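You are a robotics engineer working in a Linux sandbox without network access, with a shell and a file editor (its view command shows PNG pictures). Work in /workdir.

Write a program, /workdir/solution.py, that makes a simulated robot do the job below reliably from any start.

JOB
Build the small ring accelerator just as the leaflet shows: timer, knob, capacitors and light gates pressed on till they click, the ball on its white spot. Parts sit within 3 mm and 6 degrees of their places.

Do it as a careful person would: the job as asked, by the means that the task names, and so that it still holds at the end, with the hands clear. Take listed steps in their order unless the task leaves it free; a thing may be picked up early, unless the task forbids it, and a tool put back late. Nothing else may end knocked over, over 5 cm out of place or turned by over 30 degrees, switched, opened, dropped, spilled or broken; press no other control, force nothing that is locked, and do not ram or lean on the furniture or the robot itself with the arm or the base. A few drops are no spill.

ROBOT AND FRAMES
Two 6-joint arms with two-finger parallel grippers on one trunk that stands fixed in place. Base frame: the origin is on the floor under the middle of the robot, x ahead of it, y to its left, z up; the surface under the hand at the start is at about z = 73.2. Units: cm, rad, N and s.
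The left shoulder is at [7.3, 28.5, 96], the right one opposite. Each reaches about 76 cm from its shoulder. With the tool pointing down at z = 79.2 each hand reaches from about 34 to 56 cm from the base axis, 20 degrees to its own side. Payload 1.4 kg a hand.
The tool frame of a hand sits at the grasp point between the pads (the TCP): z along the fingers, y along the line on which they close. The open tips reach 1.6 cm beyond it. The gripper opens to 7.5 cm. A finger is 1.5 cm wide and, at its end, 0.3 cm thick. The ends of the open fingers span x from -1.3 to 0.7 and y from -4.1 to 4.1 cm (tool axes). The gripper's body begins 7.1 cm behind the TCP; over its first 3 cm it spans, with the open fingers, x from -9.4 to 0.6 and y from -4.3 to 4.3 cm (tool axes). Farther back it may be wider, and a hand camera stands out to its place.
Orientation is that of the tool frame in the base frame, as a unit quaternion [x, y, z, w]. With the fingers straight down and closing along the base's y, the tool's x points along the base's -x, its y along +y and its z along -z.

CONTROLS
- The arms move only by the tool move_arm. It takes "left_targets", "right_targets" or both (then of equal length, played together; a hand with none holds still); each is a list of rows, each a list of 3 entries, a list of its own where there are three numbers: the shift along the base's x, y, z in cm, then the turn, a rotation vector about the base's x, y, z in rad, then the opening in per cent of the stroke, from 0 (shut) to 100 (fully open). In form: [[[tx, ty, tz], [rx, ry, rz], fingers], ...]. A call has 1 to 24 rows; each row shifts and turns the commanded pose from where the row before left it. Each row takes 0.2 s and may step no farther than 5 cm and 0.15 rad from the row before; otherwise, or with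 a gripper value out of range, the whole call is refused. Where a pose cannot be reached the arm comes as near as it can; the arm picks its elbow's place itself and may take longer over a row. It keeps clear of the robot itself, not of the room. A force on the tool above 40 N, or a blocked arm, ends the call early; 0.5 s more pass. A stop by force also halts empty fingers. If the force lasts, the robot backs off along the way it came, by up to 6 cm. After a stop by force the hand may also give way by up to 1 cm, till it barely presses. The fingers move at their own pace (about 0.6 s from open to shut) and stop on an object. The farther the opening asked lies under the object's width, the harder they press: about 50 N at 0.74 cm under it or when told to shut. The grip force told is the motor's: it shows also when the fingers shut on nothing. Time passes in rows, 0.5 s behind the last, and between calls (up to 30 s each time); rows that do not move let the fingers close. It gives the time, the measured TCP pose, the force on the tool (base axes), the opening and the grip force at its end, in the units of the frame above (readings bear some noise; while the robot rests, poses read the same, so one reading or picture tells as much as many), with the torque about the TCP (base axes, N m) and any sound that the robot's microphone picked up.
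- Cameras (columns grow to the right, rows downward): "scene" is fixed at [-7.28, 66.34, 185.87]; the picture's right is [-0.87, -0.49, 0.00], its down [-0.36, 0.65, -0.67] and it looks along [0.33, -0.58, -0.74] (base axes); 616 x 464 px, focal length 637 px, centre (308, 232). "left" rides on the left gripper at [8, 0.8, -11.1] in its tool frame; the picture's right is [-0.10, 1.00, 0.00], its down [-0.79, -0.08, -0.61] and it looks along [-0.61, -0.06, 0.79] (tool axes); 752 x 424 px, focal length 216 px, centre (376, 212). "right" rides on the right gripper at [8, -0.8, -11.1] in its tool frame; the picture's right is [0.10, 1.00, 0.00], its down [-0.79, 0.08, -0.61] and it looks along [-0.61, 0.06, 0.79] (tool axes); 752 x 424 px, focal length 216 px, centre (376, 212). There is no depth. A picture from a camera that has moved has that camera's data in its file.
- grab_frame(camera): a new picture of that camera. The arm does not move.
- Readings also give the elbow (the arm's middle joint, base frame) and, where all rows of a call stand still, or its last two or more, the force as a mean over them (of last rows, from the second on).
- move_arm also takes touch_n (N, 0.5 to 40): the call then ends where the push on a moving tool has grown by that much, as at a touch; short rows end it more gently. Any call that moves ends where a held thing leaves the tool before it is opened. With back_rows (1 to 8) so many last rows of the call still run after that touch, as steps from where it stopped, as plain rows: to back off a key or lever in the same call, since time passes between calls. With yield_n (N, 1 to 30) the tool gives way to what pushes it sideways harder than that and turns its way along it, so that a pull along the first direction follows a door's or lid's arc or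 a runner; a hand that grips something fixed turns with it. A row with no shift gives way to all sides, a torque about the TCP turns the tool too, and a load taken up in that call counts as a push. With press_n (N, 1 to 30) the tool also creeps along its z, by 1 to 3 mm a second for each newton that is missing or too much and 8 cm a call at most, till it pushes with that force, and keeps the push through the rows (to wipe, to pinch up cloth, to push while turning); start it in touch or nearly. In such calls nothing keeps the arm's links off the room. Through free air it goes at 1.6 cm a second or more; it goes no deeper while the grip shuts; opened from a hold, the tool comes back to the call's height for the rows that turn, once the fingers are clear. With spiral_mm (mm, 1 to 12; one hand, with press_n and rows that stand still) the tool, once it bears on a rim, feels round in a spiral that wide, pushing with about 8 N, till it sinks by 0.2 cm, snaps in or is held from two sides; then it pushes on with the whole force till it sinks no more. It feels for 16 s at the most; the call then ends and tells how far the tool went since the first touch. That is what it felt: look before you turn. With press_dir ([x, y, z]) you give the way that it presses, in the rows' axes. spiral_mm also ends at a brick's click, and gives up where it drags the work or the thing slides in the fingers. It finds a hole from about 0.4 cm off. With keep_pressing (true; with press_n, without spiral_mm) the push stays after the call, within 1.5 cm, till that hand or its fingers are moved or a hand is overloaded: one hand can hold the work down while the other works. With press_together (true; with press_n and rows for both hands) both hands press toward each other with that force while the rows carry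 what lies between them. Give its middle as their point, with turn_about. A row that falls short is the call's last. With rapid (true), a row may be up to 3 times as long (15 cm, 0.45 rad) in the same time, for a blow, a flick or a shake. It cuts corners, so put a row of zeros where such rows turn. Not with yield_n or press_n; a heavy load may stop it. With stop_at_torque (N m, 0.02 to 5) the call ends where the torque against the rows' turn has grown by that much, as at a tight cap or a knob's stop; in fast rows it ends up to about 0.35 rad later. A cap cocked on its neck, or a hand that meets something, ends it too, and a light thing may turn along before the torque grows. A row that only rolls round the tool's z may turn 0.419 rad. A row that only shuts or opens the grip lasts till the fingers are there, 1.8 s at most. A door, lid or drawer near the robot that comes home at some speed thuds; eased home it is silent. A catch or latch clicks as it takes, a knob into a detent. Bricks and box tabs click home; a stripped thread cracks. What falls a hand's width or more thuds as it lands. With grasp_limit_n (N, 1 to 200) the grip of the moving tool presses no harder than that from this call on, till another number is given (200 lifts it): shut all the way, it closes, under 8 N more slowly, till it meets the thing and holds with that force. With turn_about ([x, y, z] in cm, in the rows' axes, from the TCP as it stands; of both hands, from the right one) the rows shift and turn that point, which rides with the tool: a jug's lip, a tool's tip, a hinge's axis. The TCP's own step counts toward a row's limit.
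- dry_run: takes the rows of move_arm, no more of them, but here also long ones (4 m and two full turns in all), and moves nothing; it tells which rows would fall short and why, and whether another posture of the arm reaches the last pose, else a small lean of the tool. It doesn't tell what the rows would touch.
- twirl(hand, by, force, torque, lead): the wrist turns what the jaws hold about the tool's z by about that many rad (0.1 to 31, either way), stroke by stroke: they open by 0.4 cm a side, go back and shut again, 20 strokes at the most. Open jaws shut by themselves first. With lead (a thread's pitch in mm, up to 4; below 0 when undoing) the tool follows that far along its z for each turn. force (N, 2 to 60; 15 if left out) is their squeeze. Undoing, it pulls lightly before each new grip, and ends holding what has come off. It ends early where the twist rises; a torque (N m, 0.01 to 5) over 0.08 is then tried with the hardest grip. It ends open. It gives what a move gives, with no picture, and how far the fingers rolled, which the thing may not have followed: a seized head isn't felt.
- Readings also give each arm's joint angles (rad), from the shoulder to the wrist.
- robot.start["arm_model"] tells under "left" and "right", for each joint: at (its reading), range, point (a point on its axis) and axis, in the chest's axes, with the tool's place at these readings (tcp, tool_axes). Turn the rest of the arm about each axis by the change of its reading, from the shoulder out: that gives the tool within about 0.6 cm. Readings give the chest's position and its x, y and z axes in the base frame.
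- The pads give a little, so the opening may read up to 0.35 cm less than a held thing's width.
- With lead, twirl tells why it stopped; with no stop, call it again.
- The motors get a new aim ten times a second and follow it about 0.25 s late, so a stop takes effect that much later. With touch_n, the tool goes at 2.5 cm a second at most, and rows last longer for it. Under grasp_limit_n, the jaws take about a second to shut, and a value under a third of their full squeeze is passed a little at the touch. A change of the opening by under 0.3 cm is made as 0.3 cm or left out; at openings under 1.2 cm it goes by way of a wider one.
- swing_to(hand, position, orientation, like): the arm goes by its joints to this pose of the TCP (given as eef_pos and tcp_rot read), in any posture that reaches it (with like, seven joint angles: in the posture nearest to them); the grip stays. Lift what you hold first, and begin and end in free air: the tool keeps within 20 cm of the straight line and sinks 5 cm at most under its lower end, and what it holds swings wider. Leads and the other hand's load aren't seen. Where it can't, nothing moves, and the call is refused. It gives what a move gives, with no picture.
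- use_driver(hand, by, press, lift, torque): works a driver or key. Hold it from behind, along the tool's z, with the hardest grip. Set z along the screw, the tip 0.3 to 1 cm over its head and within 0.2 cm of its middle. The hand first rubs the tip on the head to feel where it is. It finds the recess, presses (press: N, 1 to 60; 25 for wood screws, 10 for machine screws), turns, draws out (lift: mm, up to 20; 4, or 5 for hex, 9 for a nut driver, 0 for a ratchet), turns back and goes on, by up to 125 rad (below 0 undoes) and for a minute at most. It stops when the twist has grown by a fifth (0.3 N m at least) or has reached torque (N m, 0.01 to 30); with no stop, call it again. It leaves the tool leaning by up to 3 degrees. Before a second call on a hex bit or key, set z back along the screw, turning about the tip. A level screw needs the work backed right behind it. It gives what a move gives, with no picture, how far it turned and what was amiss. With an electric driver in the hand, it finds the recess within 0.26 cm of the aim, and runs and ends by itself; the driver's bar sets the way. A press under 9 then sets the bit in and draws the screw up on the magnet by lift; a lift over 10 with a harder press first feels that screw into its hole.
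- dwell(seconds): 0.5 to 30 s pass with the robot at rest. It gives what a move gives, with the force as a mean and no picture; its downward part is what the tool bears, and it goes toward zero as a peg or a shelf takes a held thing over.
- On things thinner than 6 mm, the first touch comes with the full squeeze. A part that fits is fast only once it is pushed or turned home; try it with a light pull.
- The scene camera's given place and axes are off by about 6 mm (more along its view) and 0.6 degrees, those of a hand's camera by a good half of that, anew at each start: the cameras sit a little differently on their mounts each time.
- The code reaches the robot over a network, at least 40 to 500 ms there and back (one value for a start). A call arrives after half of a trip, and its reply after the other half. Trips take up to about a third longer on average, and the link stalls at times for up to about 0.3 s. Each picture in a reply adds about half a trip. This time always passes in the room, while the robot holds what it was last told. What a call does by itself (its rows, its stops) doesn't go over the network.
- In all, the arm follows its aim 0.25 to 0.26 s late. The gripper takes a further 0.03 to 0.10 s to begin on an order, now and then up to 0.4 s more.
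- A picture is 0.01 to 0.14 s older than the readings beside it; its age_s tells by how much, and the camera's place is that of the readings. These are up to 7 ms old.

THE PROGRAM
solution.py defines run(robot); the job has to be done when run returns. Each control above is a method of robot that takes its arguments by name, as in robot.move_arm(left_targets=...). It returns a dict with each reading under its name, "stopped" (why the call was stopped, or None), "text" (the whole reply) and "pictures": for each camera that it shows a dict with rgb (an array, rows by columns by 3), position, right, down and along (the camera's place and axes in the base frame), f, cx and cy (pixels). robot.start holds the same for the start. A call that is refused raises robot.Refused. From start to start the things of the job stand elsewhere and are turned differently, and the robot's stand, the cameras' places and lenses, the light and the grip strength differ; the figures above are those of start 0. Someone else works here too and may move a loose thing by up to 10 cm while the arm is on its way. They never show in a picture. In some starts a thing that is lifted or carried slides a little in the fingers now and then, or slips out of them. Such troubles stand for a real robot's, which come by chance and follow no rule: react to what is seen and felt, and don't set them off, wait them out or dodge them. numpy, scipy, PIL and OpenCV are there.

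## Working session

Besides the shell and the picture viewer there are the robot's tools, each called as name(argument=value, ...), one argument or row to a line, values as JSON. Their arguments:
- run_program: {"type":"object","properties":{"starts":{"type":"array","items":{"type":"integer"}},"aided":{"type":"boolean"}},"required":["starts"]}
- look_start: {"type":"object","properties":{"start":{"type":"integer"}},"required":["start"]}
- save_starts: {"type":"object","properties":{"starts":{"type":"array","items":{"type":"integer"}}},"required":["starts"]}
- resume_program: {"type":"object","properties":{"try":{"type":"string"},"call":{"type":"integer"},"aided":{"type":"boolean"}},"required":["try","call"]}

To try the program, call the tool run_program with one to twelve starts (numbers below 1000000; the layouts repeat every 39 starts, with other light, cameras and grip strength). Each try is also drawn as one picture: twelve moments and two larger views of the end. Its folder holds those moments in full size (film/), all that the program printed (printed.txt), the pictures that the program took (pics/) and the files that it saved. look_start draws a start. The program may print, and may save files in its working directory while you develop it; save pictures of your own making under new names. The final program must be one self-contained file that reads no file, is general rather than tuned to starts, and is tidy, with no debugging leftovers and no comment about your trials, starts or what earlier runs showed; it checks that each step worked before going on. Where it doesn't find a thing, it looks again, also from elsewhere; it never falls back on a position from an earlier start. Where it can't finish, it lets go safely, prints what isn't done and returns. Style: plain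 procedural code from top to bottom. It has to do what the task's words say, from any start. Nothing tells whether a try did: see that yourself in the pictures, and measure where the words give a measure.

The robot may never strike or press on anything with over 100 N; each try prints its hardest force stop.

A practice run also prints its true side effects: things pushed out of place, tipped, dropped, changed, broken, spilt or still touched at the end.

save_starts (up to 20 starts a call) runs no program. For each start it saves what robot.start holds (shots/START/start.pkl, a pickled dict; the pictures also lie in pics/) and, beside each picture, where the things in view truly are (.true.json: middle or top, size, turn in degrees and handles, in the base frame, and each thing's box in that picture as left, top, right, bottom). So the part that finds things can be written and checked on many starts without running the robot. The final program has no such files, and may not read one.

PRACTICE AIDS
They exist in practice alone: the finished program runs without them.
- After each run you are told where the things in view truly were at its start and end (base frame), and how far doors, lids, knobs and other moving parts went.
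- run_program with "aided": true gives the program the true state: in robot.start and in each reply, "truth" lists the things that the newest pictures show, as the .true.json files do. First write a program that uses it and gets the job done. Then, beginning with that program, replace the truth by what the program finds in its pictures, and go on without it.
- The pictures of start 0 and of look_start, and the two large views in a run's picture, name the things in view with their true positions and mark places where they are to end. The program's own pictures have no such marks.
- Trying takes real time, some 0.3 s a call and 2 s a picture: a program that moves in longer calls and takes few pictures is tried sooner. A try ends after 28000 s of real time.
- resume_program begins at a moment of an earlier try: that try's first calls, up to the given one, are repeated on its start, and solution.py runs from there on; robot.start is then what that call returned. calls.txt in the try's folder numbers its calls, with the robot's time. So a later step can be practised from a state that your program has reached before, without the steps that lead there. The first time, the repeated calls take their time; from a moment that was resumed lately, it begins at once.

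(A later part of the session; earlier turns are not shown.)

```bash
cd /workdir && cat src/7_act.py
```

```text
# ---------------------------------------------------------------- keeping track of the parts

BY_SIZE = [BLUE_COIL, ORANGE_COIL, TIMER, CAPACITOR, CURVE, CLIP, DISC, GATE, KNOB, BALL]


def gather(views):
    for view, part in itertools.product(views, lost_parts()):
        if part.kind is BALL and BALL.name in world.upset and not loose(ORANGE_COIL):
            search_track(view, part)
    for kind in BY_SIZE:
        collect(views, kind)
    for part, view in itertools.product(world.parts, views):
        if part.kind is CAPACITOR and part.pose is not None and part.top_known < 1:
            note_print(view, part)


def seek(kinds, spots):
    """Looks at one spot after another, each from its direction, while parts of these kinds are lost."""
    for x, y, direction in spots:
        if not any(part.kind in kinds for part in lost_parts()):
            return
        with suppress(Trouble):
            gather([look_at(np.array([x, y, MAT_TOP + 1]), 22, direction)])


def seek_nearby():
    """Looks for parts that have just been lost, round where they were last."""
    for part in lost_parts():
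        if part.last is not None:
            seek([part.kind], [(*part.last[:2], direction) for direction in ((0, 0, -1), (0, 0.6, -1), (0, -0.6, -1))])
            part.last = None


def seek_everywhere(kinds):
    front, back, right, left = world.mat
    ys = sorted(np.linspace(right + 10, left - 6, 6), key=lambda y: -y if kinds[0] in (CURVE, CLIP) else y)
    seek(kinds, [(x, y, direction) for direction in ((0.2, 0, -1), (0.3, 0.6, -1), (0.3, -0.6, -1))
                 for side in (ys[:3], ys[3:]) for x in (back + 3, front + 7, (front + back) / 2) for y in side])


def survey():
    """Finds the board, calibrates both arms on it, and finds the mat, the fixtures and the parts."""
    find_board()
    views = []
    for arm in world.arms[::-1]:
        views += calibrate(arm, 7)
    x, y, _ = world.state[BOARD.slot]
    for arm in world.arms:
        for ahead, aside in ((-7, 26), (13, 26), (13, 44), (-7, 44)):
            with suppress(Trouble):
                views.insert(0, look_at(np.array([x + ahead, y - arm.side * aside, MAT_TOP]), 26, arms=[arm]))
                track_board(views[0])
    for view in views:
        view.pose = camera_at(view.arm, view.q)
    world.mat = find_mat(views)
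    world.leaflet, world.spools = find_fixtures(views)
    world.fixed = fixed_relief()
    world.parts = [Record(kind=kind, pose=None, last=None, place=None, blame=0, stops=0, failures=0)
                   for kind in BY_SIZE for _ in kind.places or [None]]
    gather(views)
    for kinds in ([CURVE, CLIP], [kind for kind in STEPS if kind not in (CURVE, CLIP)]):
        seek_everywhere(kinds)


def laid_down(kind, T):
    """The resting pose nearest to T."""
    rest = max(kind.rests, key=lambda rest: rest[2, :3] @ T[2, :3])
    R, (x, y, _) = T @ inverse(rest), middle_of(kind, T)
    return shift(x, y, ground_height(x, y)) @ turn("z", np.arctan2(R[1, 0] - R[0, 1], R[0, 0] + R[1, 1])) @ rest


def lose(part, T):
    part.last, part.pose = middle_of(part.kind, T), None


def recheck(view, part, thorough):
    """Fits a loose part afresh near where it was; if thorough, in whichever way it may lie there."""
    kind, back = part.kind, inverse(view.pose)
    middle = middle_of(kind, back @ part.pose)
    evidence, screens = setting(view, part, back @ part.pose)
    T, reach = laid_down(kind, part.pose), int(view.focal / middle[2]) + 1
    starts = [slid(view, kind, T, likeness(view, kind, back @ T, evidence, reach)[1]), part.pose]
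    fit = max((fit_resting(view, kind, start, evidence, screens) for start in starts[:1 + thorough]), key=lambda f: f.merit)
    if thorough:
        other = search_part(view, kind, evidence, project(view, middle), reach, screens, fit.match < 0.62 or kind.name in world.upset)
        if other and other.merit > fit.merit + 0.02:
            return other
    return fit


def update(part, fit):
    """Takes over a new fit, keeping what is known of a capacitor's top."""
    along = part.pose[:3, 2] @ fit.pose[:3, 2]
    part.pose, part.doubt = fit.pose, fit.doubt
    if part.kind is CAPACITOR and along < -0.8:
        swap_ends(part)
    elif along < 0.8:
        part.top_known = 0.0
    if max(rest[2, :3] @ fit.pose[2, :3] for rest in (part.kind.rests[:part.kind.usual_rests] @ part.kind.twins[:, None]).reshape(-1, 4, 4)) < 0.8:
        world.upset.add(part.kind.name)


def review(view, target):
    """Brings the target and its neighbours up to date; those that are not there count as lost."""
    if target.kind is BALL and target.pose[2, 3] > BOARD_TOP + 2 and search_track(view, target) is not None:
        return
    track_mat(view, screens_of(view, surroundings(view)))
    centre = middle_of(target.kind, target.pose)
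    near = [part for part in world.parts if part.pose is not None and norm(middle_of(part.kind, part.pose) - centre) < 16]
    for part in sorted(near, key=lambda part: part is target):
        if part is target or shows(view, middle_of(part.kind, part.pose)):
            fit = recheck(view, part, part is target)
            note("  recheck", part.kind.name, part is target, fit.match, fit.score, stride(part.pose, fit.pose) * [10, 10, 10, 57, 57, 57])
            if part is target: show("hover", view, part.kind.shape, Record(pose=inverse(view.pose) @ fit.pose, score=fit.match))
            if fit.match > (max(0.58 - 0.03 * part.failures, 0.43) if part is target else 0.72) and fit.score > 0.42:
                update(part, fit)
            elif part is target or fit.match < 0.2:
                lose(part, part.pose)
    gather([view])


def find_top(part):
    """Looks at the ends of a capacitor till it is clear which one bears the print."""
    for side in (1, -1, 1, -1):
        if part.pose is not None and part.top_known < 0.3:
            review(look_at(middle_of(part.kind, part.pose), 17, side * part.pose[:3, 2] + [0, 0, -0.9]), part)


# ---------------------------------------------------------------- taking and setting down

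def holds(arm, width):
    return abs(arm.opening - width + 0.1) < 0.55


def above(arm, T, height):
    """The pose so far above T, or as far as the arm can go."""
    poses = shift(z=height * np.array([1, 0.75, 0.5, 0.35])) @ T
    return poses[(slack(joints_for(arm, poses)) > 0.02).argmax()]


def approach(move):
    """Looks at the part from above its grasp, and makes sure that the planned move still suits."""
    arm, part, before = move.arm, move.part, move.part.pose
    withdraw(arm)
    arm.grip = min(move.width + move.play, STROKE)
    travel(arm, above(arm, part.pose @ move.grasp @ move.skew, 5))
    review(snap(arm), part)
    if part.pose is None:
        raise Trouble("the part is not where it was")
    twin = min(part.kind.twins, key=lambda twin: norm(gap(before, part.pose @ twin)[3:]))
    part.pose, part.doubt = part.pose @ twin, restated(part.doubt, inverse(twin))
    T = part.pose @ move.grasp @ move.skew
    room = headroom(widened(relief(part), 0.2), carry(T, hand_cloud(arm, arm.grip)))
    if norm(gap(before, part.pose) * [1, 1, 1, 6, 6, 6]) > 2 or room < 0.02 or slack(joints_for(arm, T)) < -0.05:
        raise Trouble("the grasp does not suit the part as it lies")


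def take(move):
    """Grips the part and notes how it sits in the hand."""
    arm, part, grasp = move.arm, move.part, move.grasp @ move.skew
    T = part.pose @ grasp
    settle(arm, shift(z=tool_now(arm)[2, 3] - T[2, 3]) @ T, 2, 0.4, 2)
    if lower(arm, T, 0, 0.8):
        ease(arm, arm.free_lag)
        if tool_now(arm)[2, 3] > T[2, 3] + 0.35:
            raise Trouble("the fingers have met something")
    settle(arm, T, 2, 0.2, 2)
    view = snap(arm)
    seen = inverse(view.pose) @ part.pose
    fit = refit(view, part, seen, part.doubt + spread(0.05, 0.3 * DEG), resting_doubt(part.kind, part.pose, 0.4), [seen])
    show("grasp", view, part.kind.shape, fit)
    if fit.match < 0.35 and fit.score < 0.4 or fit.score < 0.2:
        raise Trouble("the part is not between the fingers")
    part.pose = view.pose @ fit.pose
    settle(arm, part.pose @ grasp, 2, 0.24, 4, 0.9)
    if part.kind is BALL and part.pose[2, 3] > BOARD_TOP + 2:
        # In the track, the tips reach the ball's middle only when they touch the walls.
        lower(arm, part.pose @ grasp, -0.7, 0.3)
        ease(arm, arm.free_lag)
    set_grip(arm, 0)
    note("  shut", arm.opening, world.reply[arm.name + "_finger_force"], gap(grasp, inverse(part.pose) @ tool_now(arm)) * [10, 10, 10, 57, 57, 57])
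    if not holds(arm, move.width):
        set_grip(arm, move.width + move.play)
        raise Trouble("the fingers have not shut on the part")
    # The pads centre the part between them and turn it to lie flat on them.
    offset = gap(move.grasp, inverse(part.pose) @ tool_now(arm)) * [1, 0, 1, 0, 1, 0]
    arm.in_hand = arm.usual_hold = inverse(move.grasp @ nudge(offset))
    loose = spread((0.04, 0.06, 0.04), np.array([1.2, 1.2, 2.2]) * DEG) * (1 + 30 * (move.play > PLAY["take"]))
    arm.hold_doubt = fit.doubt + restated(loose, move.grasp @ shift(z=1))
    arm.load, arm.width, arm.origin, part.pose = part, move.width, part.pose, None


def leave_shelf(arm):
    """Brings a part that has lain under the robot's shelf out from there."""
    x, y, _ = carry(tool_now(arm) @ arm.in_hand, arm.load.kind.shape.points).T
    depth = SHELF_EDGE + 2 - x[abs(y) < SHELF_HALF + 2].min(initial=np.inf)
    if depth > 0:
        T = shift(z=3.8) @ tool_now(arm)
        glide(arm, T)
        glide(arm, shift(x=depth) @ T)


def swung_fit(view, fit):
    """A clearly better fit of the part in the hand, swung far round between the pads, if there is one."""
    arm, kind = view.arm, view.arm.load.kind
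    pads = inverse(calibration(arm)[1]) @ shift(z=0.8)
    evidence, screens = setting(view, arm.load, fit.pose, 0.5)
    poses = [pads @ shift(x, 0, z) @ turn("y", angle * DEG) @ shift(z=-0.8) @ arm.usual_hold
             for angle in range(-90, 91, 15) for x in (-0.7, 0, 0.7) for z in (-0.7, 0, 0.7)]
    for T in sorted(poses, key=lambda T: -likeness(view, kind, T, evidence, 3)[0])[:6]:
        doubt = restated(spread((0.4, 0.04, 0.4), np.array([1.5, 10, 1.5]) * DEG), inverse(T) @ pads)
        other = fit_part(view, kind, T, doubt, evidence, screens)
        if other.match > 0.6 and other.merit > fit.merit + (0 if fit.match > 0.6 else 0.25):
            fit, other.shifted = other, True
    return fit


def study_load(view):
    """Fits the part in the hand, allowing for it having slid the way its weight pulls, now or when it was lifted."""
    arm, hold = view.arm, view.arm.usual_hold
    if not holds(arm, arm.width):
        raise Trouble("the part has left the fingers")
    mount, pads = calibration(arm)[1], shift(z=1)
    downs = np.c_[[-arm.origin[2, :3], -(tool_now(arm) @ hold)[2, :3]], np.zeros((2, 3))]
    tight = arm.hold_doubt + 0.1 ** 2 * downs.T @ downs
    wide = arm.hold_doubt + 0.4 ** 2 * downs.T @ downs + restated(spread((0.1, 0.04, 0.1), np.array([1.5, 6, 1.5]) * DEG), inverse(hold) @ pads)
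    starts = [inverse(mount) @ pads @ turn("y", angle * DEG) @ inverse(pads) @ hold @ nudge(slide * downs.mean(0))
              for angle in (0, -9, 9) for slide in (0, 0.3, 0.6)]
    fit = refit(view, arm.load, starts[0], tight, wide, starts)
    if fit.match < 0.5:
        fit = swung_fit(view, fit)
    show("hand", view, arm.load.kind.shape, fit)
    arm.in_hand = mount @ fit.pose
    if fit.shifted:
        note("  SLID", gap(hold, arm.in_hand) * [10, 10, 10, 57, 57, 57])
        arm.usual_hold, arm.hold_doubt = arm.in_hand, 2 * fit.doubt


def tool_for(arm, end):
    """The tool pose that brings the part in the hand to a pose close by."""
    T = end @ inverse(arm.in_hand)
    if norm(gap(tool_now(arm), T)[3:]) > 20 * DEG:
        raise Trouble("the part has turned in the fingers")
    return T


def let_go(arm):
    """Opens the fingers as wide as there is room for, and draws them up."""
    part, T, heights = arm.load, tool_now(arm), widened(relief(), 0.2)
    plays = [play for play in (1.8, 1.3, 0.9) if headroom(heights, carry(T, hand_cloud(arm, arm.width + play))) > 0]
    set_grip(arm, arm.width + max(plays, default=PLAY["place"]))
    part.pose, arm.load = T @ arm.in_hand, None
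    withdraw(arm, 4)


def set_down(arm, end):
    """Sets the part in the hand down on the table."""
    part = arm.load
    travel(arm, above(arm, end @ inverse(arm.in_hand), 2.5))
    view = snap(arm)
    track_mat(view, screens_of(view, surroundings(view)))
    study_load(view)
    T = tool_for(arm, end)
    if not lower(arm, T, 0.6, 0.8):
        settle(arm, shift(z=0.6) @ T, 5, 0.25, 3)
        lower(arm, T, -0.8, 0.3, 0.15)
    ease(arm, arm.free_lag)
    note("  set down", stride(tool_now(arm), T) * [10, 10, 10, 57, 57, 57])
    if tool_now(arm)[2, 3] > T[2, 3] + 0.95:
        raise Trouble("something lies under the part")
    let_go(arm)
    part.pose = laid_down(part.kind, part.pose)
    part.stops += 1


def push(part):
    """Pushes a part that no grasp suits a little way along the table with the tips of the shut fingers."""
    kind, middle = part.kind, middle_of(part.kind, part.pose)
    plan = None if kind is BALL else plan_push(part)
    if plan is None:
        review(look_at(middle, 17), part)
        raise Trouble("no grasp suits the part")
    arm, T, way = plan
    note("MOVE drag", kind.name, arm.name, middle, way, T[:3, 2], T[:3, 0], carry(T, [(0, 0, FINGER_TIP)])[0] - middle)
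    withdraw(arm)
    set_grip(arm, 0)
    travel(arm, above(arm, T, 3))
    review(snap(arm), part)
    if part.pose is None or norm(middle_of(kind, part.pose) - middle) > 1.5:
        return
    T = shift(*middle_of(kind, part.pose) - middle) @ T
    settle(arm, shift(z=height_over(arm, T)) @ T, 1, 0.2, 3)
    lower(arm, T, -0.3, 0.6)
    T, first = pose(np.r_[T[:2, 3], tool_now(arm)[2, 3]], T[:3, :3]), lag(arm)
    for share in np.linspace(0.25, 1, 4):
        if glide(arm, shift(*share * way) @ T) or norm((lag(arm) - first)[:3]) > 2.5:
            break
        note("  dragged", stride(T, tool_now(arm)) * [10, 10, 10, 57, 57, 57], arm.force)
    ease(arm, arm.free_lag)
    part.pose = shift(*0.5 * (tool_now(arm) - T)[:2, 3]) @ part.pose
    withdraw(arm, 3)
    review(look_at(middle_of(kind, part.pose), 17), part)


def recover(arm):
    """After trouble, leaves the hand empty and clear of the work."""
    wait(0.5)
    part = arm.load
    for choose in (stop_for_load, lambda arm: arm.origin):
        try:
            if arm.load is not None and holds(arm, arm.width):
                set_down(arm, choose(arm))
        except Trouble as trouble:
            note("TROUBLE in recovery", trouble)
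    if arm.load is not None:
        T = tool_now(arm)
        if holds(arm, arm.width):
            glide(arm, shift(z=MAT_TOP - T[2, 3]) @ T, touch_n=8)
            set_grip(arm, arm.width + PLAY["take"])
        world.upset.add(part.kind.name)
        lose(part, T @ arm.in_hand)
        arm.load = None
    if not arm.parked:
        withdraw(arm)


# ---------------------------------------------------------------- building

def board_in(view):
    """The board's pose as this view shows it."""
    screens = screens_of(view, surroundings(view, built=False))[2:]
    fit = track_board(view, screens)
    if fit is None:
        unsettle(BOARD, 0.4, 1.5 * DEG)
        fit = track_board(view, screens) or search_board(view)
    if fit is None:
        world.board_lost = True
        raise Trouble("the board is not where it was")
    return view.pose @ fit.pose


def sight(move):
    """The tool pose that puts the part in the hand on its place, by a picture of both."""
    view = snap(move.arm)
    study_load(view)
    return tool_for(move.arm, board_in(view) @ move.place @ move.twin)


def height_over(arm, T):
    return tool_now(arm)[2, 3] - T[2, 3]


def learn_from_touch(arm, T):
    """Corrects the hold and the tool's goal by the height at which the part has met a rim.

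    A picture is least sure along its line of sight, so that is where the error is put.
    """
    error = min(height_over(arm, T) - arm.load.kind.rims, key=abs)
    if not 0.07 < abs(error) < 0.45:
        return T
    sight_line = arm.in_hand[:3, 3] - calibration(arm)[1][:3, 3]
    change = shift(*sight_line * (error - 0.07 * np.sign(error)) / max(-T[2, :3] @ sight_line, 5))
    arm.in_hand, arm.usual_hold = change @ arm.in_hand, change @ arm.usual_hold
    return T @ inverse(change)


def feel_in(arm, T, floor, push):
    """Circles about the goal, ever wider, with the command so far below the tool, till the part has sunk to a height."""
    radius, goal = 0.35, T
    for _ in range(12):
        height = height_over(arm, T)
        if world.clicked or height < floor or radius > 0.85:
            return
        step = stride(tool_now(arm), goal).clip(-0.3, 0.3)
        step[2] = arm.free_lag[2] - push - lag(arm)[2]
        circle(arm, step, radius)
        note("   circled", radius, stride(tool_now(arm), T) * [10, 10, 10, 57, 57, 57], "lag", (lag(arm) - arm.free_lag)[:3] * 10, arm.force)
        radius += 0.12
        if height - height_over(arm, T) > 0.15:
            radius, goal = 0.3, pose(tool_now(arm)[:3, 3], T[:3, :3])


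def press_home(arm, T, force):
    """Pushes ever harder, keeping the tool upright, till the part clicks."""
    while not world.clicked and arm.force[2] < force and arm.free_lag[2] - lag(arm)[2] < 7 and height_over(arm, T) > -0.7:
        note("   press", stride(tool_now(arm), T) * [10, 10, 10, 57, 57, 57], "lag", (lag(arm) - arm.free_lag)[:3] * 10, arm.force)
        if send(arm, [stride(tool_now(arm), pose(tool_now(arm)[:3, 3] - [0, 0, 0.7], T[:3, :3])), np.zeros(6)]):
            break
    note("   pressed", world.clicked, stride(tool_now(arm), T) * [10, 10, 10, 57, 57, 57], arm.force)


def draw_out(arm, T, height):
    """Lifts a part that has not gone home, shaking it loose if it jams; tells whether it has come free."""
    for radius in (0.3, 0.5, 0.5):
        if not rise(arm, max(height - height_over(arm, T), 0.3)):
            return True
        circle(arm, np.array([0, 0, 0.9, 0, 0, 0]), radius)
        ease(arm, arm.free_lag)
    return False


def insert(move):
    """Brings the part in the hand onto its place, and gives the tool's goal; the part is still held afterwards."""
    arm, kind = move.arm, move.part.kind
    size, hover, seated = 0.8 * kind.radius, kind.engage + kind.drop + 0.35, kind.drop + 0.3
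    aside = shift(*move.end[:3, 0] * kind.berth)
    travel(arm, above(arm, move.end @ move.twin @ inverse(arm.in_hand), hover + 1.2))
    T = sight(move)
    settle(arm, aside @ shift(z=hover + 0.9) @ T, size, 0.25, 3)
    free = True
    for attempt, force in enumerate((26, 29, 32, 35)):
        if free and not lower(arm, aside @ T, hover + 0.2, 0.5):
            T = sight(move)
            settle(arm, aside @ shift(z=hover) @ T, size, 0.07, 6)
            if not (kind.berth and lower(arm, aside @ T, kind.engage - 0.5, 0.3)):
                lower(arm, T, -0.6, 0.3, min(kind.engage, PIN_HEIGHT) - 0.4)
        note("  held at", stride(tool_now(arm), T) * [10, 10, 10, 57, 57, 57], world.clicked)
        if not world.clicked and seated < height_over(arm, T) < hover + 0.1:
            T = learn_from_touch(arm, T)
            # A capacitor needs a push from its socket's rim on, so a light touch does not find the socket.
            if kind is not CAPACITOR:
                feel_in(arm, T, seated, 0.35)
            elif attempt:
                feel_in(arm, T, 0.45, 1.3)
            note("  felt", stride(tool_now(arm), T) * [10, 10, 10, 57, 57, 57], world.clicked, arm.force)
        if kind.clicks and height_over(arm, T) < (hover + 0.1 if kind is CAPACITOR else max(seated, kind.engage - 0.45)):
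            press_home(arm, T, force)
        sunk = height_over(arm, T) < max(seated, 0.6)
        ease(arm, arm.free_lag)
        if world.clicked if kind.clicks else sunk:
            return T
        T = sight(move)
        note("  stuck", stride(tool_now(arm), T) * [10, 10, 10, 57, 57, 57])
        free = draw_out(arm, T, hover + 0.7)
    if free:
        raise Trouble("the part does not go onto its place")


def cage_ball(arm, T):
    """Lets the ball drop into the track and come to rest between the barely opened fingers."""
    settle(arm, shift(z=height_over(arm, T)) @ T, 0.5, 0.07, 6)
    set_grip(arm, arm.width + 0.25)
    wait(1)
    note("  caged", arm.opening, stride(tool_now(arm), T) * [10, 10, 10, 57, 57, 57])


def assign(part, place):
    """Counts a part as built in on a place or, without one, as loose."""
    part.pose, part.place = None, place
    world.built = joined([(BARE_BOARD, shift())] + [(other.kind.shape, other.place) for other in world.parts if other.place is not None])


def check_seat(view, part):
    """A part that the view does not show on its place is loose again, where it lies."""
    T = inverse(view.pose) @ board_in(view) @ part.place
    fit = refit(view, part, T, spread(0.05, 0.7 * DEG), spread(0.5, 8 * DEG), [T, T @ shift(z=0.6)])
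    show("seat", view, part.kind.shape, fit)
    note("  seat", fit.match, fit.score, gap(T, fit.pose) * [10, 10, 10, 57, 57, 57])
    if fit.match < 0.4 or norm(gap(T, fit.pose) * [1, 1, 1, 3, 3, 1]) > 0.35:
        assign(part, None)
        part.pose, part.doubt = view.pose @ fit.pose, fit.doubt
        raise Trouble("the part does not sit on its place")


def check_ball(view, ball):
    """The ball is loose again unless it shows on its spot, in this view or else in one from the side."""
    spot = ball.place
    assign(ball, None)
    lose(ball, board_pose() @ spot)
    for side in (0, 1, -1):
        found = search_track(look_at(ball.last, 17, 0.6 * side * board_pose()[:3, 1] - [0, 0, 1]) if side else view, ball)
        if found is not None and norm((found - spot)[:2, 3]) < 0.17:
            return assign(ball, spot)
        if found is not None and side:
            break
    world.upset.add(BALL.name)
    raise Trouble("the ball does not lie on its spot")


def build_in(move):
    """Puts the part in the hand on its place. A click vouches for it; all others are looked at."""
    world.clicked = False
    try:
        T = insert(move)
        if move.part.kind is BALL:
            cage_ball(move.arm, T)
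    except Trouble:
        if not (move.part.kind.clicks and world.clicked):
            raise
    let_go(move.arm)
    assign(move.part, move.place)
    if move.part.kind is BALL:
        check_ball(snap(move.arm), move.part)
    elif not (move.part.kind.clicks and world.clicked):
        check_seat(snap(move.arm), move.part)


def perform(move):
    part = move.part
    note("MOVE", part.kind.name, move.arm.name, middle_of(part.kind, part.pose), move.width, move.play, "to", move.end[:3, 3], move.place is not None, move.cost, (part.pose @ move.grasp)[:3, 2])
    part.blame = part.blame + part.failures * blame_for(move)
    approach(move)
    take(move)
    leave_shelf(move.arm)
    if move.place is None:
        set_down(move.arm, move.end @ move.twin)
    else:
        build_in(move)
    part.blame = 0


def advance(part):
    """One move toward building a part in."""
    part.failures += 1
    if part.kind is CAPACITOR:
        find_top(part)
    if part.pose is None:
        return
    move = plan_move(part, free_places(part.kind))
    if move is None:
        other = in_the_way(part)
        move = other and plan_move(other, [])
    if move is None or move.play > PLAY["take"] and part.failures % 4 == 3:
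        push(part)
    else:
        perform(move)
    part.failures -= 1


def loose(kind):
    return [part for part in world.parts if part.kind is kind and part.place is None]


def build(kind):
    """Builds in all parts of a kind, taking each up afresh after trouble."""
    for _ in range(10 + 8 * len(kind.places)):
        if not loose(kind):
            return
        try:
            if world.board_lost:
                find_board()
            seek_nearby()
            found = [part for part in loose(kind) if part.pose is not None]
            if found:
                advance(min(found, key=lambda part: (part.failures, -part.stops, norm(part.pose[:2, 3] - board_pose()[:2, 3]))))
            else:
                seek_everywhere([kind])
                world.upset.update(part.kind.name for part in lost_parts() if part.kind is kind)
        except Trouble as trouble:
            note("TROUBLE", trouble)
            for arm in world.arms:
                recover(arm)
        if checkpoint(kind): return
```

```bash
cd /workdir && cat src/5_move.py src/8_run.py
```

```text
# ---------------------------------------------------------------- clearance
# A relief is a height map of all that the arms must keep above.

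GRAIN = 0.2
RELIEF_CORNER, RELIEF_SIZE = np.array([-10.0, -115.0]), (550, 1050)
RELIEF_X, RELIEF_Y = np.meshgrid(*[c + GRAIN * (np.arange(n) + 0.5) for c, n in zip(RELIEF_CORNER, RELIEF_SIZE)], indexing="ij")
DOWN = turn("y", PI)
SHELF_EDGE, SHELF_HALF = 16.5, 45.5
ROBOT_BODY = np.select([np.hypot(RELIEF_X - 6, abs(RELIEF_Y) - 30) < 7.5, (RELIEF_X < SHELF_EDGE) & (abs(RELIEF_Y) < SHELF_HALF)],
                       [101, 86.4]).astype(np.float32)


def fixed_relief():
    """The table, the robot's own body, and the leaflet and spools or, till they are found, the room where they may be."""
    x, y = RELIEF_X, RELIEF_Y
    if world.mat is None:
        heights = np.where(x > 52, np.minimum(80 + 2.1 * (x - 52), 103), 80)
    else:
        heights = np.where(on_mat(x, y), MAT_TOP, MAT_TOP - MAT_THICKNESS)
        for spool in world.spools:
            heights = np.where(np.hypot(x - spool[0, 3], y - spool[1, 3]) < 10.3, MAT_TOP + 8, heights)
        back, along, _ = np.moveaxis(carry(inverse(world.leaflet), np.dstack([x, y, 0 * x])), -1, 0)
        heights = np.where((back > -0.2) & (abs(along) < 21.8), np.minimum(MAT_TOP + 1.5 + 2.3 * back, 103), heights)
    return np.maximum(heights, ROBOT_BODY).astype(np.float32)


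def top_of(planes, x, y):
    """The height of a convex solid, given by its planes, over points of the table."""
    a, b, c, d = planes.T
    level = (0.03 - d - x[..., None] * a - y[..., None] * b) / np.where(abs(c) < 1e-6, 1e-6, c)
    top, bottom = np.where(c > -1e-6, level, 1e9).min(-1), np.where(c > -1e-6, -1e9, level).max(-1)
    return np.where(top >= bottom, top - 0.03, 0)


def heights_of(shape, T, x, y):
    back = inverse(T)
    return np.max([top_of(planes @ back, x, y) for planes in shape.planes], 0)


def raise_relief(heights, shape, T):
    back = inverse(T)
    for solid, planes in zip(shape.solids, shape.planes):
        cells = (carry(T, solid)[:, :2] - RELIEF_CORNER) / GRAIN
        area = tuple(slice(max(int(a), 0), max(int(b) + 1, 0)) for a, b in zip(cells.min(0), cells.max(0)))
        heights[area] = np.maximum(heights[area], top_of(planes @ back, RELIEF_X[area], RELIEF_Y[area]))


def relief(without=None):
    """The relief with the board and all parts that lie about, but for one."""
    heights = world.fixed.copy()
    if world.board_known:
        raise_relief(heights, world.built, board_pose())
    for part in world.parts:
        if part is not without and part.pose is not None:
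            raise_relief(heights, part.kind.shape, part.pose)
    return heights


def widened(heights, margin):
    cells = round(margin / GRAIN)
    return grown(heights, cells) if cells < 5 else cv2.dilate(heights, np.ones((2 * cells - 1,) * 2))


def headroom(heights, points):
    """How far the lowest of each set of points stays above the relief."""
    i, j = (((points[..., k] - RELIEF_CORNER[k]) / GRAIN).clip(0, RELIEF_SIZE[k] - 1).astype(np.int32) for k in (0, 1))
    ground = np.take(heights.reshape(*heights.shape[:-2], -1), i * RELIEF_SIZE[1] + j, -1, mode="clip")
    return (points[..., 2] - ground).min(-1)


def ring_of(corners, spacing):
    """Points along a closed polygon."""
    corners = np.array(corners, float)
    return np.concatenate([np.linspace(a, b, int(norm(b - a) / spacing) + 1, endpoint=False)
                           for a, b in zip(corners, np.roll(corners, -1, 0))])


def finger_cloud():
    """Points round a finger, closest along its sloping far edge, which comes lowest when the hand leans."""
    def section(z):
        far = np.interp(-z, (-FINGER_TIP, 1.1, 3.9, 5.2), (-0.73, -2.6, -6.2, -9.6))
        thickness = np.interp(-z, -FINGER_SECTIONS[:, 0], FINGER_SECTIONS[:, 2])
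        return [(0.6, 0, z), (0.6, thickness, z), (far, min(thickness, 0.3 + thickness / 2), z), (far, 0, z)]

    rings = [ring_of(section(z), 0.45 + 0.2 * (FINGER_TIP - z)) for z in (FINGER_TIP, 1.2, 0.8, 0.3, -0.3, -1.1, -2, -3, -3.9, -5.2, -6.2)]
    return np.concatenate(rings + [np.linspace(*section(z)[2:], 3) for z in (-0.7, -1.55, -2.5, -3.45, -4.2, -4.5, -4.85)])


FINGER_CLOUD = finger_cloud()
CUBE = np.array([v for v in itertools.product((-1, 0, 1), repeat=3) if any(v)], float)
PALM_CLOUD = np.concatenate([ring_of(rectangle(-9.5, 0.7, -4.5, 4.5, z), 2) for z in (-6.6, -10.4)] + [cylinder(shift(-4.4, 0, -16), 3.8, 3)])


def hand_cloud(arm, opening):
    """Points on the fingers, the palm, the camera and its stalk, in the tool's frame."""
    finger = FINGER_CLOUD + [0, opening / 2, 0]
    camera = carry(arm.mount, 1.3 * CUBE - [0, 0, 0.5])
    return np.concatenate([finger, finger * [1, -1, 1], PALM_CLOUD, camera, np.linspace(camera.mean(0), (0, 0, -13), 5)])


def arm_cloud(arm, q):
    """Points round the wrist and the forearm."""
    elbow, pitch, yaw, _ = (frame[..., :3, 3] for frame in true_frames(arm, q))
    bowl = 5 * unit(CUBE[CUBE[:, 2] <= 0])
    return np.concatenate([middle[..., None, :] + bowl for middle in (yaw, pitch, 0.6 * pitch + 0.4 * elbow)], -2)


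def travel_room(arm, q, heights):
    """The headroom of the hand, its load and the wrist at these joint readings."""
    cloud = hand_cloud(arm, arm.opening)[::2]
    if arm.load is not None:
        cloud = np.r_[cloud, carry(arm.in_hand, arm.load.kind.shape.points[::4])]
    return np.minimum(headroom(heights, carry(tool_at(arm, q), cloud)), headroom(heights, arm_cloud(arm, q)))


# ---------------------------------------------------------------- moving

def read_arms(reply):
    world.reply = reply
    world.clicked |= any(line.startswith("heard") and ("snap" in line or "click" in line) for line in reply["text"].splitlines())
    for arm in world.arms:
        arm.q = np.delete(reply[arm.name + "_joint angles"], 2)
        arm.opening = max(reply[arm.name + "_opening"], 0.0)
        arm.force = np.array(reply[arm.name + "_ft_force"])


def tool_now(arm):
    return tool_at(arm, arm.q)


def stated_tool(arm, q):
    return arm.base @ link_frames(arm, q)[3]


def send(arm, steps, **options):
    """Plays steps of shift and turn; tells whether something stopped them."""
    for first in range(0, len(steps), 24):
        rows = [[step[:3].tolist(), step[3:].tolist(), 100 * arm.grip / STROKE] for step in steps[first:first + 24]]
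        read_arms(world.robot.move_arm(**{arm.name + "_targets": rows}, **options))
        for step in steps[first:first + 24]:
            arm.aim = moved(arm.aim, step)
        if world.reply["stopped"] or "out of reach" in world.reply["text"]:
            arm.aim = stated_tool(arm, arm.q)
            return True
    return False


def lag(arm):
    """How far the command lies ahead of the tool. The joints are soft, so this grows with any push."""
    return stride(stated_tool(arm, arm.q), arm.aim)


def ease(arm, free_lag):
    """Takes back what the command has gained since the tool last moved freely."""
    back = free_lag - lag(arm)
    n = int(max(norm(back[:3]) / 0.8, norm(back[3:]) / 0.05)) + 1
    send(arm, [back / n] * n)


def steps_through(arm, path, length=4.5):
    """The steps along a path of joint readings, each short enough for one row."""
    steps = []
    for a, b in zip(path, path[1:]):
        for n in itertools.count(1):
            poses = stated_tool(arm, np.linspace(a, b, n + 1))
            leg = np.array([stride(A, B) for A, B in zip(poses, poses[1:])])
            if norm(leg[:, :3]).max() < length and norm(leg[:, 3:]).max() < 0.145:
                break
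        steps += list(leg)
    return steps


def line_to(arm, q, T):
    """The joint readings along the straight line from q to a pose."""
    start = tool_at(arm, q)
    way = stride(start, T)
    n = int(norm(way[:3]) / 4.2) + 1
    return [q, *nearest_joints(arm, np.array([moved(start, way * k / n) for k in range(1, n + 1)]))]


def glide(arm, T, **options):
    """A straight move; tells whether something stopped it."""
    return send(arm, steps_through(arm, line_to(arm, arm.q, T)), **options)


def settle(arm, T, size, tolerance, tries, height_weight=0.3):
    """Corrects the command till friction no longer keeps a thing of this size from its pose, but does not force it there."""
    first = lag(arm)
    for _ in range(tries):
        way = stride(tool_now(arm), T)
        if norm(way * [1, 1, height_weight, size, size, size]) < tolerance:
            return
        note("   settle", stride(tool_now(arm), T) * [10, 10, 10, 57, 57, 57])
        glide(arm, T)
        if norm((lag(arm) - first)[:3]) > 1.6:
            note("   settle in contact", (lag(arm) - first)[:3])
            ease(arm, first)
            return


def lower(arm, T, floor, step, steer_above=-9.0):
    """Lowers the tool along the vertical through T to a height above it; tells whether something held it first."""
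    first = arm.free_lag = lag(arm)
    for _ in range(30):
        now = tool_now(arm)
        height = now[2, 3] - T[2, 3]
        if height < floor + 0.15:
            return False
        note("   lower", stride(now, T) * [10, 10, 10, 57, 57, 57], "lag", (lag(arm) - first)[:3] * 10, arm.force)
        if height > steer_above:
            drop = min(max(step, 0.6 * (height - floor) * (floor >= 0 and arm.q[2] > LEAST_ELBOW + 0.25)), height - floor)
            stopped = glide(arm, shift(z=height - drop) @ T, **({"touch_n": 10} if drop > 1.5 else {}))
        else:
            drop = 2 * step
            stopped = glide(arm, shift(z=-drop) @ now)
        if stopped:
            raise Trouble("the way down is stopped: " + str(world.reply["stopped"]))
        if now[2, 3] - tool_now(arm)[2, 3] > min(0.8 * drop, 1.5):
            arm.free_lag = lag(arm)
        if arm.free_lag[2] - lag(arm)[2] > (0.85 if arm.force[2] > 1.5 else 1.5) or first[2] - lag(arm)[2] > 2:
            break
    return True


def rise(arm, height):
    """Goes straight up, in short steps at first; tells whether something held the tool back."""
    T, first = tool_now(arm), lag(arm)
    for z in [z for z in (0.5, 1.2) if z < height - 0.3] + [height]:
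        glide(arm, shift(z=z) @ T)
        note("   rise", stride(tool_now(arm), T) * [10, 10, 10, 57, 57, 57], "lag", (lag(arm) - first)[:3] * 10, arm.force)
        if lag(arm)[2] - first[2] > 1.1:
            ease(arm, first)
            return True
    return False


def withdraw(arm, least=0.0):
    """Goes straight up till the fingers have room to open fully."""
    hands = np.concatenate([hand_cloud(arm, opening) for opening in np.linspace(arm.opening, STROKE, 3)])
    height = np.clip(0.9 - headroom(widened(relief(), 0.4), carry(tool_now(arm), hands)), least, 7)
    if height > 0.3 and rise(arm, height):
        set_grip(arm, arm.opening + 1.5)
        rise(arm, height)


def circle(arm, step, radius):
    """Leads the command along a spiral that closes in on where a step ends, rocking it about the vertical."""
    radii, angles = np.linspace(radius, 0.15, 22), np.linspace(0, 5 * PI, 22) + 20 * radius
    spiral = radii[:, None] * np.c_[np.cos(angles), np.sin(angles), np.zeros((22, 3)), 0.06 * np.sin(1.7 * angles)]
    send(arm, np.diff([np.zeros(6), *(step + spiral), step], axis=0))


def set_grip(arm, opening, **options):
    arm.grip = float(np.clip(opening, 0, STROKE))
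    send(arm, [np.zeros(6)], **options)


TUCKED = np.array([0.0, 1.55, 1.25, PI / 2, 0.0])
RISES = (0, 1.5, 3, 4.5, 6, 8, 12, 18, 25)


def ways_up(arm, T, heights):
    """The heights above a pose at which the arm is in free air, with its joint readings there."""
    q = nearest_joints(arm, shift(z=RISES) @ T)
    free = (travel_room(arm, q, heights) > 0.9) & (slack(q) > min(slack(q[0]), 0) - 0.1)
    return [(rise, joints) for rise, joints, usable in zip(RISES, q, free) if usable] or [(0, q[0])]


def route(arm, goal):
    """The lowest free way to a pose: straight up, over by the joints, and straight down."""
    start, bare = tool_now(arm), relief()
    for heights in (np.maximum(widened(bare, 1.4), MAT_TOP + 4), widened(bare, 0.4)):
        pairs = sorted(itertools.product(ways_up(arm, start, heights), ways_up(arm, goal, heights)), key=lambda p: p[0][0] + p[1][0])
        for tucked, ((first, a), (last, b)) in itertools.product((False, True), pairs):
            over = [a, np.r_[a[0], TUCKED], np.r_[b[0], TUCKED], b] if tucked else [a, b]
            samples = np.concatenate([np.linspace(p, r, 3 + int(25 * abs(r - p).max()))[1:-1] for p, r in zip(over, over[1:])])
            high_ends = [q for q in (a, b) if tool_at(arm, q)[2, 3] > MAT_TOP + 9]
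            if travel_room(arm, samples, heights).min() > min([0.8] + [travel_room(arm, q, heights) - 0.2 for q in high_ends]):
                up = line_to(arm, arm.q, shift(z=first) @ start) if first else []
                return [leg for leg in (up, over, line_to(arm, b, goal) if last else []) if leg]
    raise Trouble("no free way leads there")


def travel(arm, goal):
    """Takes the tool to a pose through free air, after parking the other arm."""
    if slack(joints_for(arm, goal)) < 0:
        raise Trouble("a pose lies out of reach")
    for other in world.arms:
        if other is not arm and not other.parked:
            park(other)
    drive(arm, goal)


def drive(arm, goal):
    arm.parked = False
    steps = []
    for leg in route(arm, goal):
        steps += steps_through(arm, leg) + [np.zeros(6)]
    if send(arm, steps) or norm(stride(tool_now(arm), goal)[:3]) > 2.5:
        raise Trouble("the arm has not arrived: " + str(world.reply["stopped"]))


def park(arm):
    drive(arm, tool_at(arm, np.r_[-0.9, TUCKED]))
    arm.parked = True


# ---------------------------------------------------------------- looking

def wait(seconds):
    read_arms(world.robot.dwell(seconds=seconds))


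def snap(arm):
    """A view from the hand's camera, taken when the arm has come to rest."""
    if arm.q[2] < LEAST_ELBOW + 0.08:
        wait(1)
    for _ in range(3):
        picture = world.robot.grab_frame(camera=arm.name)["pictures"][arm.name]
        view = make_view(arm, picture)
        if norm(stride(stated_tool(arm, arm.q) @ arm.stated_mount, camera_of(picture)) * [1, 1, 1, 20, 20, 20]) < 0.5:
            break
        note("  still moving")
        wait(1)
    return view


def viewpoints(arm, target, distance, direction=(0, 0, -1)):
    """Free tool poses that show the target beside the gripper, each with how poorly it does so."""
    yaw, pitch, aside, away = (grid.ravel() for grid in np.meshgrid(
        np.arange(-180, 180, 15) * DEG, np.arange(10, 125, 12) * DEG, (-0.45, 0, 0.45), distance * np.array([1, 1.25, 1.6, 2])))
    mount = calibration(arm)[1]
    tools = turn("z", yaw) @ turn("y", -pitch) @ DOWN
    rays = unit(np.einsum("nij,nj->ni", (tools @ mount)[:, :3, :3], np.c_[aside, np.full(len(yaw), -0.35), np.ones(len(yaw))]))
    tools[:, :3, 3] = target - away[:, None] * rays - (tools @ mount)[:, :3, 3]
    q = joints_for(arm, tools)
    k = np.flatnonzero((slack(q) > 0.12) & (rays[:, 2] < -0.35))
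    if len(k):
        clear = in_sight(target - away[k, None] * rays[k], target) | (world.mat is None)
        k = k[clear & (travel_room(arm, q[k], widened(relief(), 1.4)) > 2)]
    costs = away[k] / distance + 2.5 * (1 - rays[k] @ unit(np.array(direction, float))) + 0.3 * abs(aside[k])
    return tools[k], q[k], costs


def look_at(target, distance, direction=(0, 0, -1), arms=None):
    """A view of the target by whichever hand gives the best one."""
    choices = []
    for arm in arms or world.arms:
        tools, q, costs = viewpoints(arm, target, distance, direction)
        costs = costs + 0.04 * norm(q - arm.q) + 0.25 * abs(q[:, 5])
        choices += [(costs[k], arm, tools[k]) for k in np.argsort(costs)[:1]]
    if not choices:
        raise Trouble("no camera can be brought there")
    _, arm, T = min(choices, key=lambda choice: choice[0])
    travel(arm, T)
    return snap(arm)


def find_board():
    """Looks over the table from above till the board is found."""
    for x, y in itertools.product((36, 42, 30), (-18, -34, -2, 14)):
        with suppress(Trouble):
            if search_board(look_at(np.array([x, y, BOARD_TOP]), 34, (0.2, 0, -1), [world.arms[y < 0]])):
                world.board_known, world.board_lost = True, False
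                return
    raise Trouble("the board is not to be found")


def calibrate(arm, count):
    """Shows the board to one hand camera in postures that differ as much as they can."""
    tools, q, costs = viewpoints(arm, board_pose()[:3, 3], 24)
    good = costs < costs.min() + 0.75
    tools, q, views = tools[good], q[good], []
    used = [q[costs[good].argmin()]]
    for _ in range(count - 1):
        used.append(q[norm((q[:, None] - np.array(used)) * [2, 2, 2, 1, 1, 0.7]).min(1).argmax()])
    for goal in [tool_at(arm, joints) for joints in used[:1] + sorted(used[1:], key=lambda joints: joints[5])]:
        with suppress(Trouble):
            travel(arm, goal)
            view = snap(arm)
            if (views and track_board(view)) or search_board(view):
                views.append(view)
    if len(views) < 4:
        raise Trouble(f"the {arm.name} arm cannot be calibrated")
    return views


def set_up(robot):
    world.__dict__.clear()
    world.robot, world.parts, world.built, world.arms = robot, [], BARE_BOARD, []
    world.mat, world.upset = None, set()
    world.board_known = world.board_lost = world.clicked = False
    world.fixed = fixed_relief()
    world.state = np.zeros(48)
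    world.doubt = np.diag(np.r_[ERROR_SPREAD, ERROR_SPREAD, 1, 1, 1, 1, 1, DEG] ** 2)
    for k, (name, side) in enumerate((("left", -1), ("right", 1))):
        world.arms.append(Record(name=name, side=side, slot=np.arange(21) + 21 * k, base=shift(6, -30 * side, 96),
                                 grip=STROKE, load=None, balance=np.zeros(3, np.float32), parked=False))
    read_arms(robot.start)
    for arm in world.arms:
        picture = robot.start["pictures"][arm.name]
        arm.aim = stated_tool(arm, arm.q)
        arm.mount = arm.stated_mount = inverse(stated_tool(arm, arm.q)) @ camera_of(picture)
        find_camera_mount(arm, make_view(arm, picture))


# ---------------------------------------------------------------- the job

def prepare():
    """Surveys the table, and starts over if that fails."""
    for _ in range(2):
        try:
            return survey()
        except Trouble as trouble:
            note("TROUBLE", trouble)
            for arm in world.arms:
                recover(arm)
    survey()


def finish():
    """Leaves both hands empty and clear of the work."""
    for step, arm in itertools.product((recover, park), world.arms):
        try:
            step(arm)
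        except (Trouble, world.robot.Refused) as trouble:
            print(f"The {arm.name} hand may not be clear: {trouble}.")


def run(robot):
    set_up(robot)
    try:
        prepare()
        save_world()
        for kind in STEPS:
            build(kind)
            if loose(kind):
                break
    except (Trouble, robot.Refused) as trouble:
        print(f"Stopped: {trouble}.")
    finish()
    missing = [part.kind.name for part in world.parts if part.kind.places and part.place is None]
    if missing or not world.parts:
        print("Not built in:", ", ".join(missing) or "all parts")
    else:
        print("The accelerator is built.")
```

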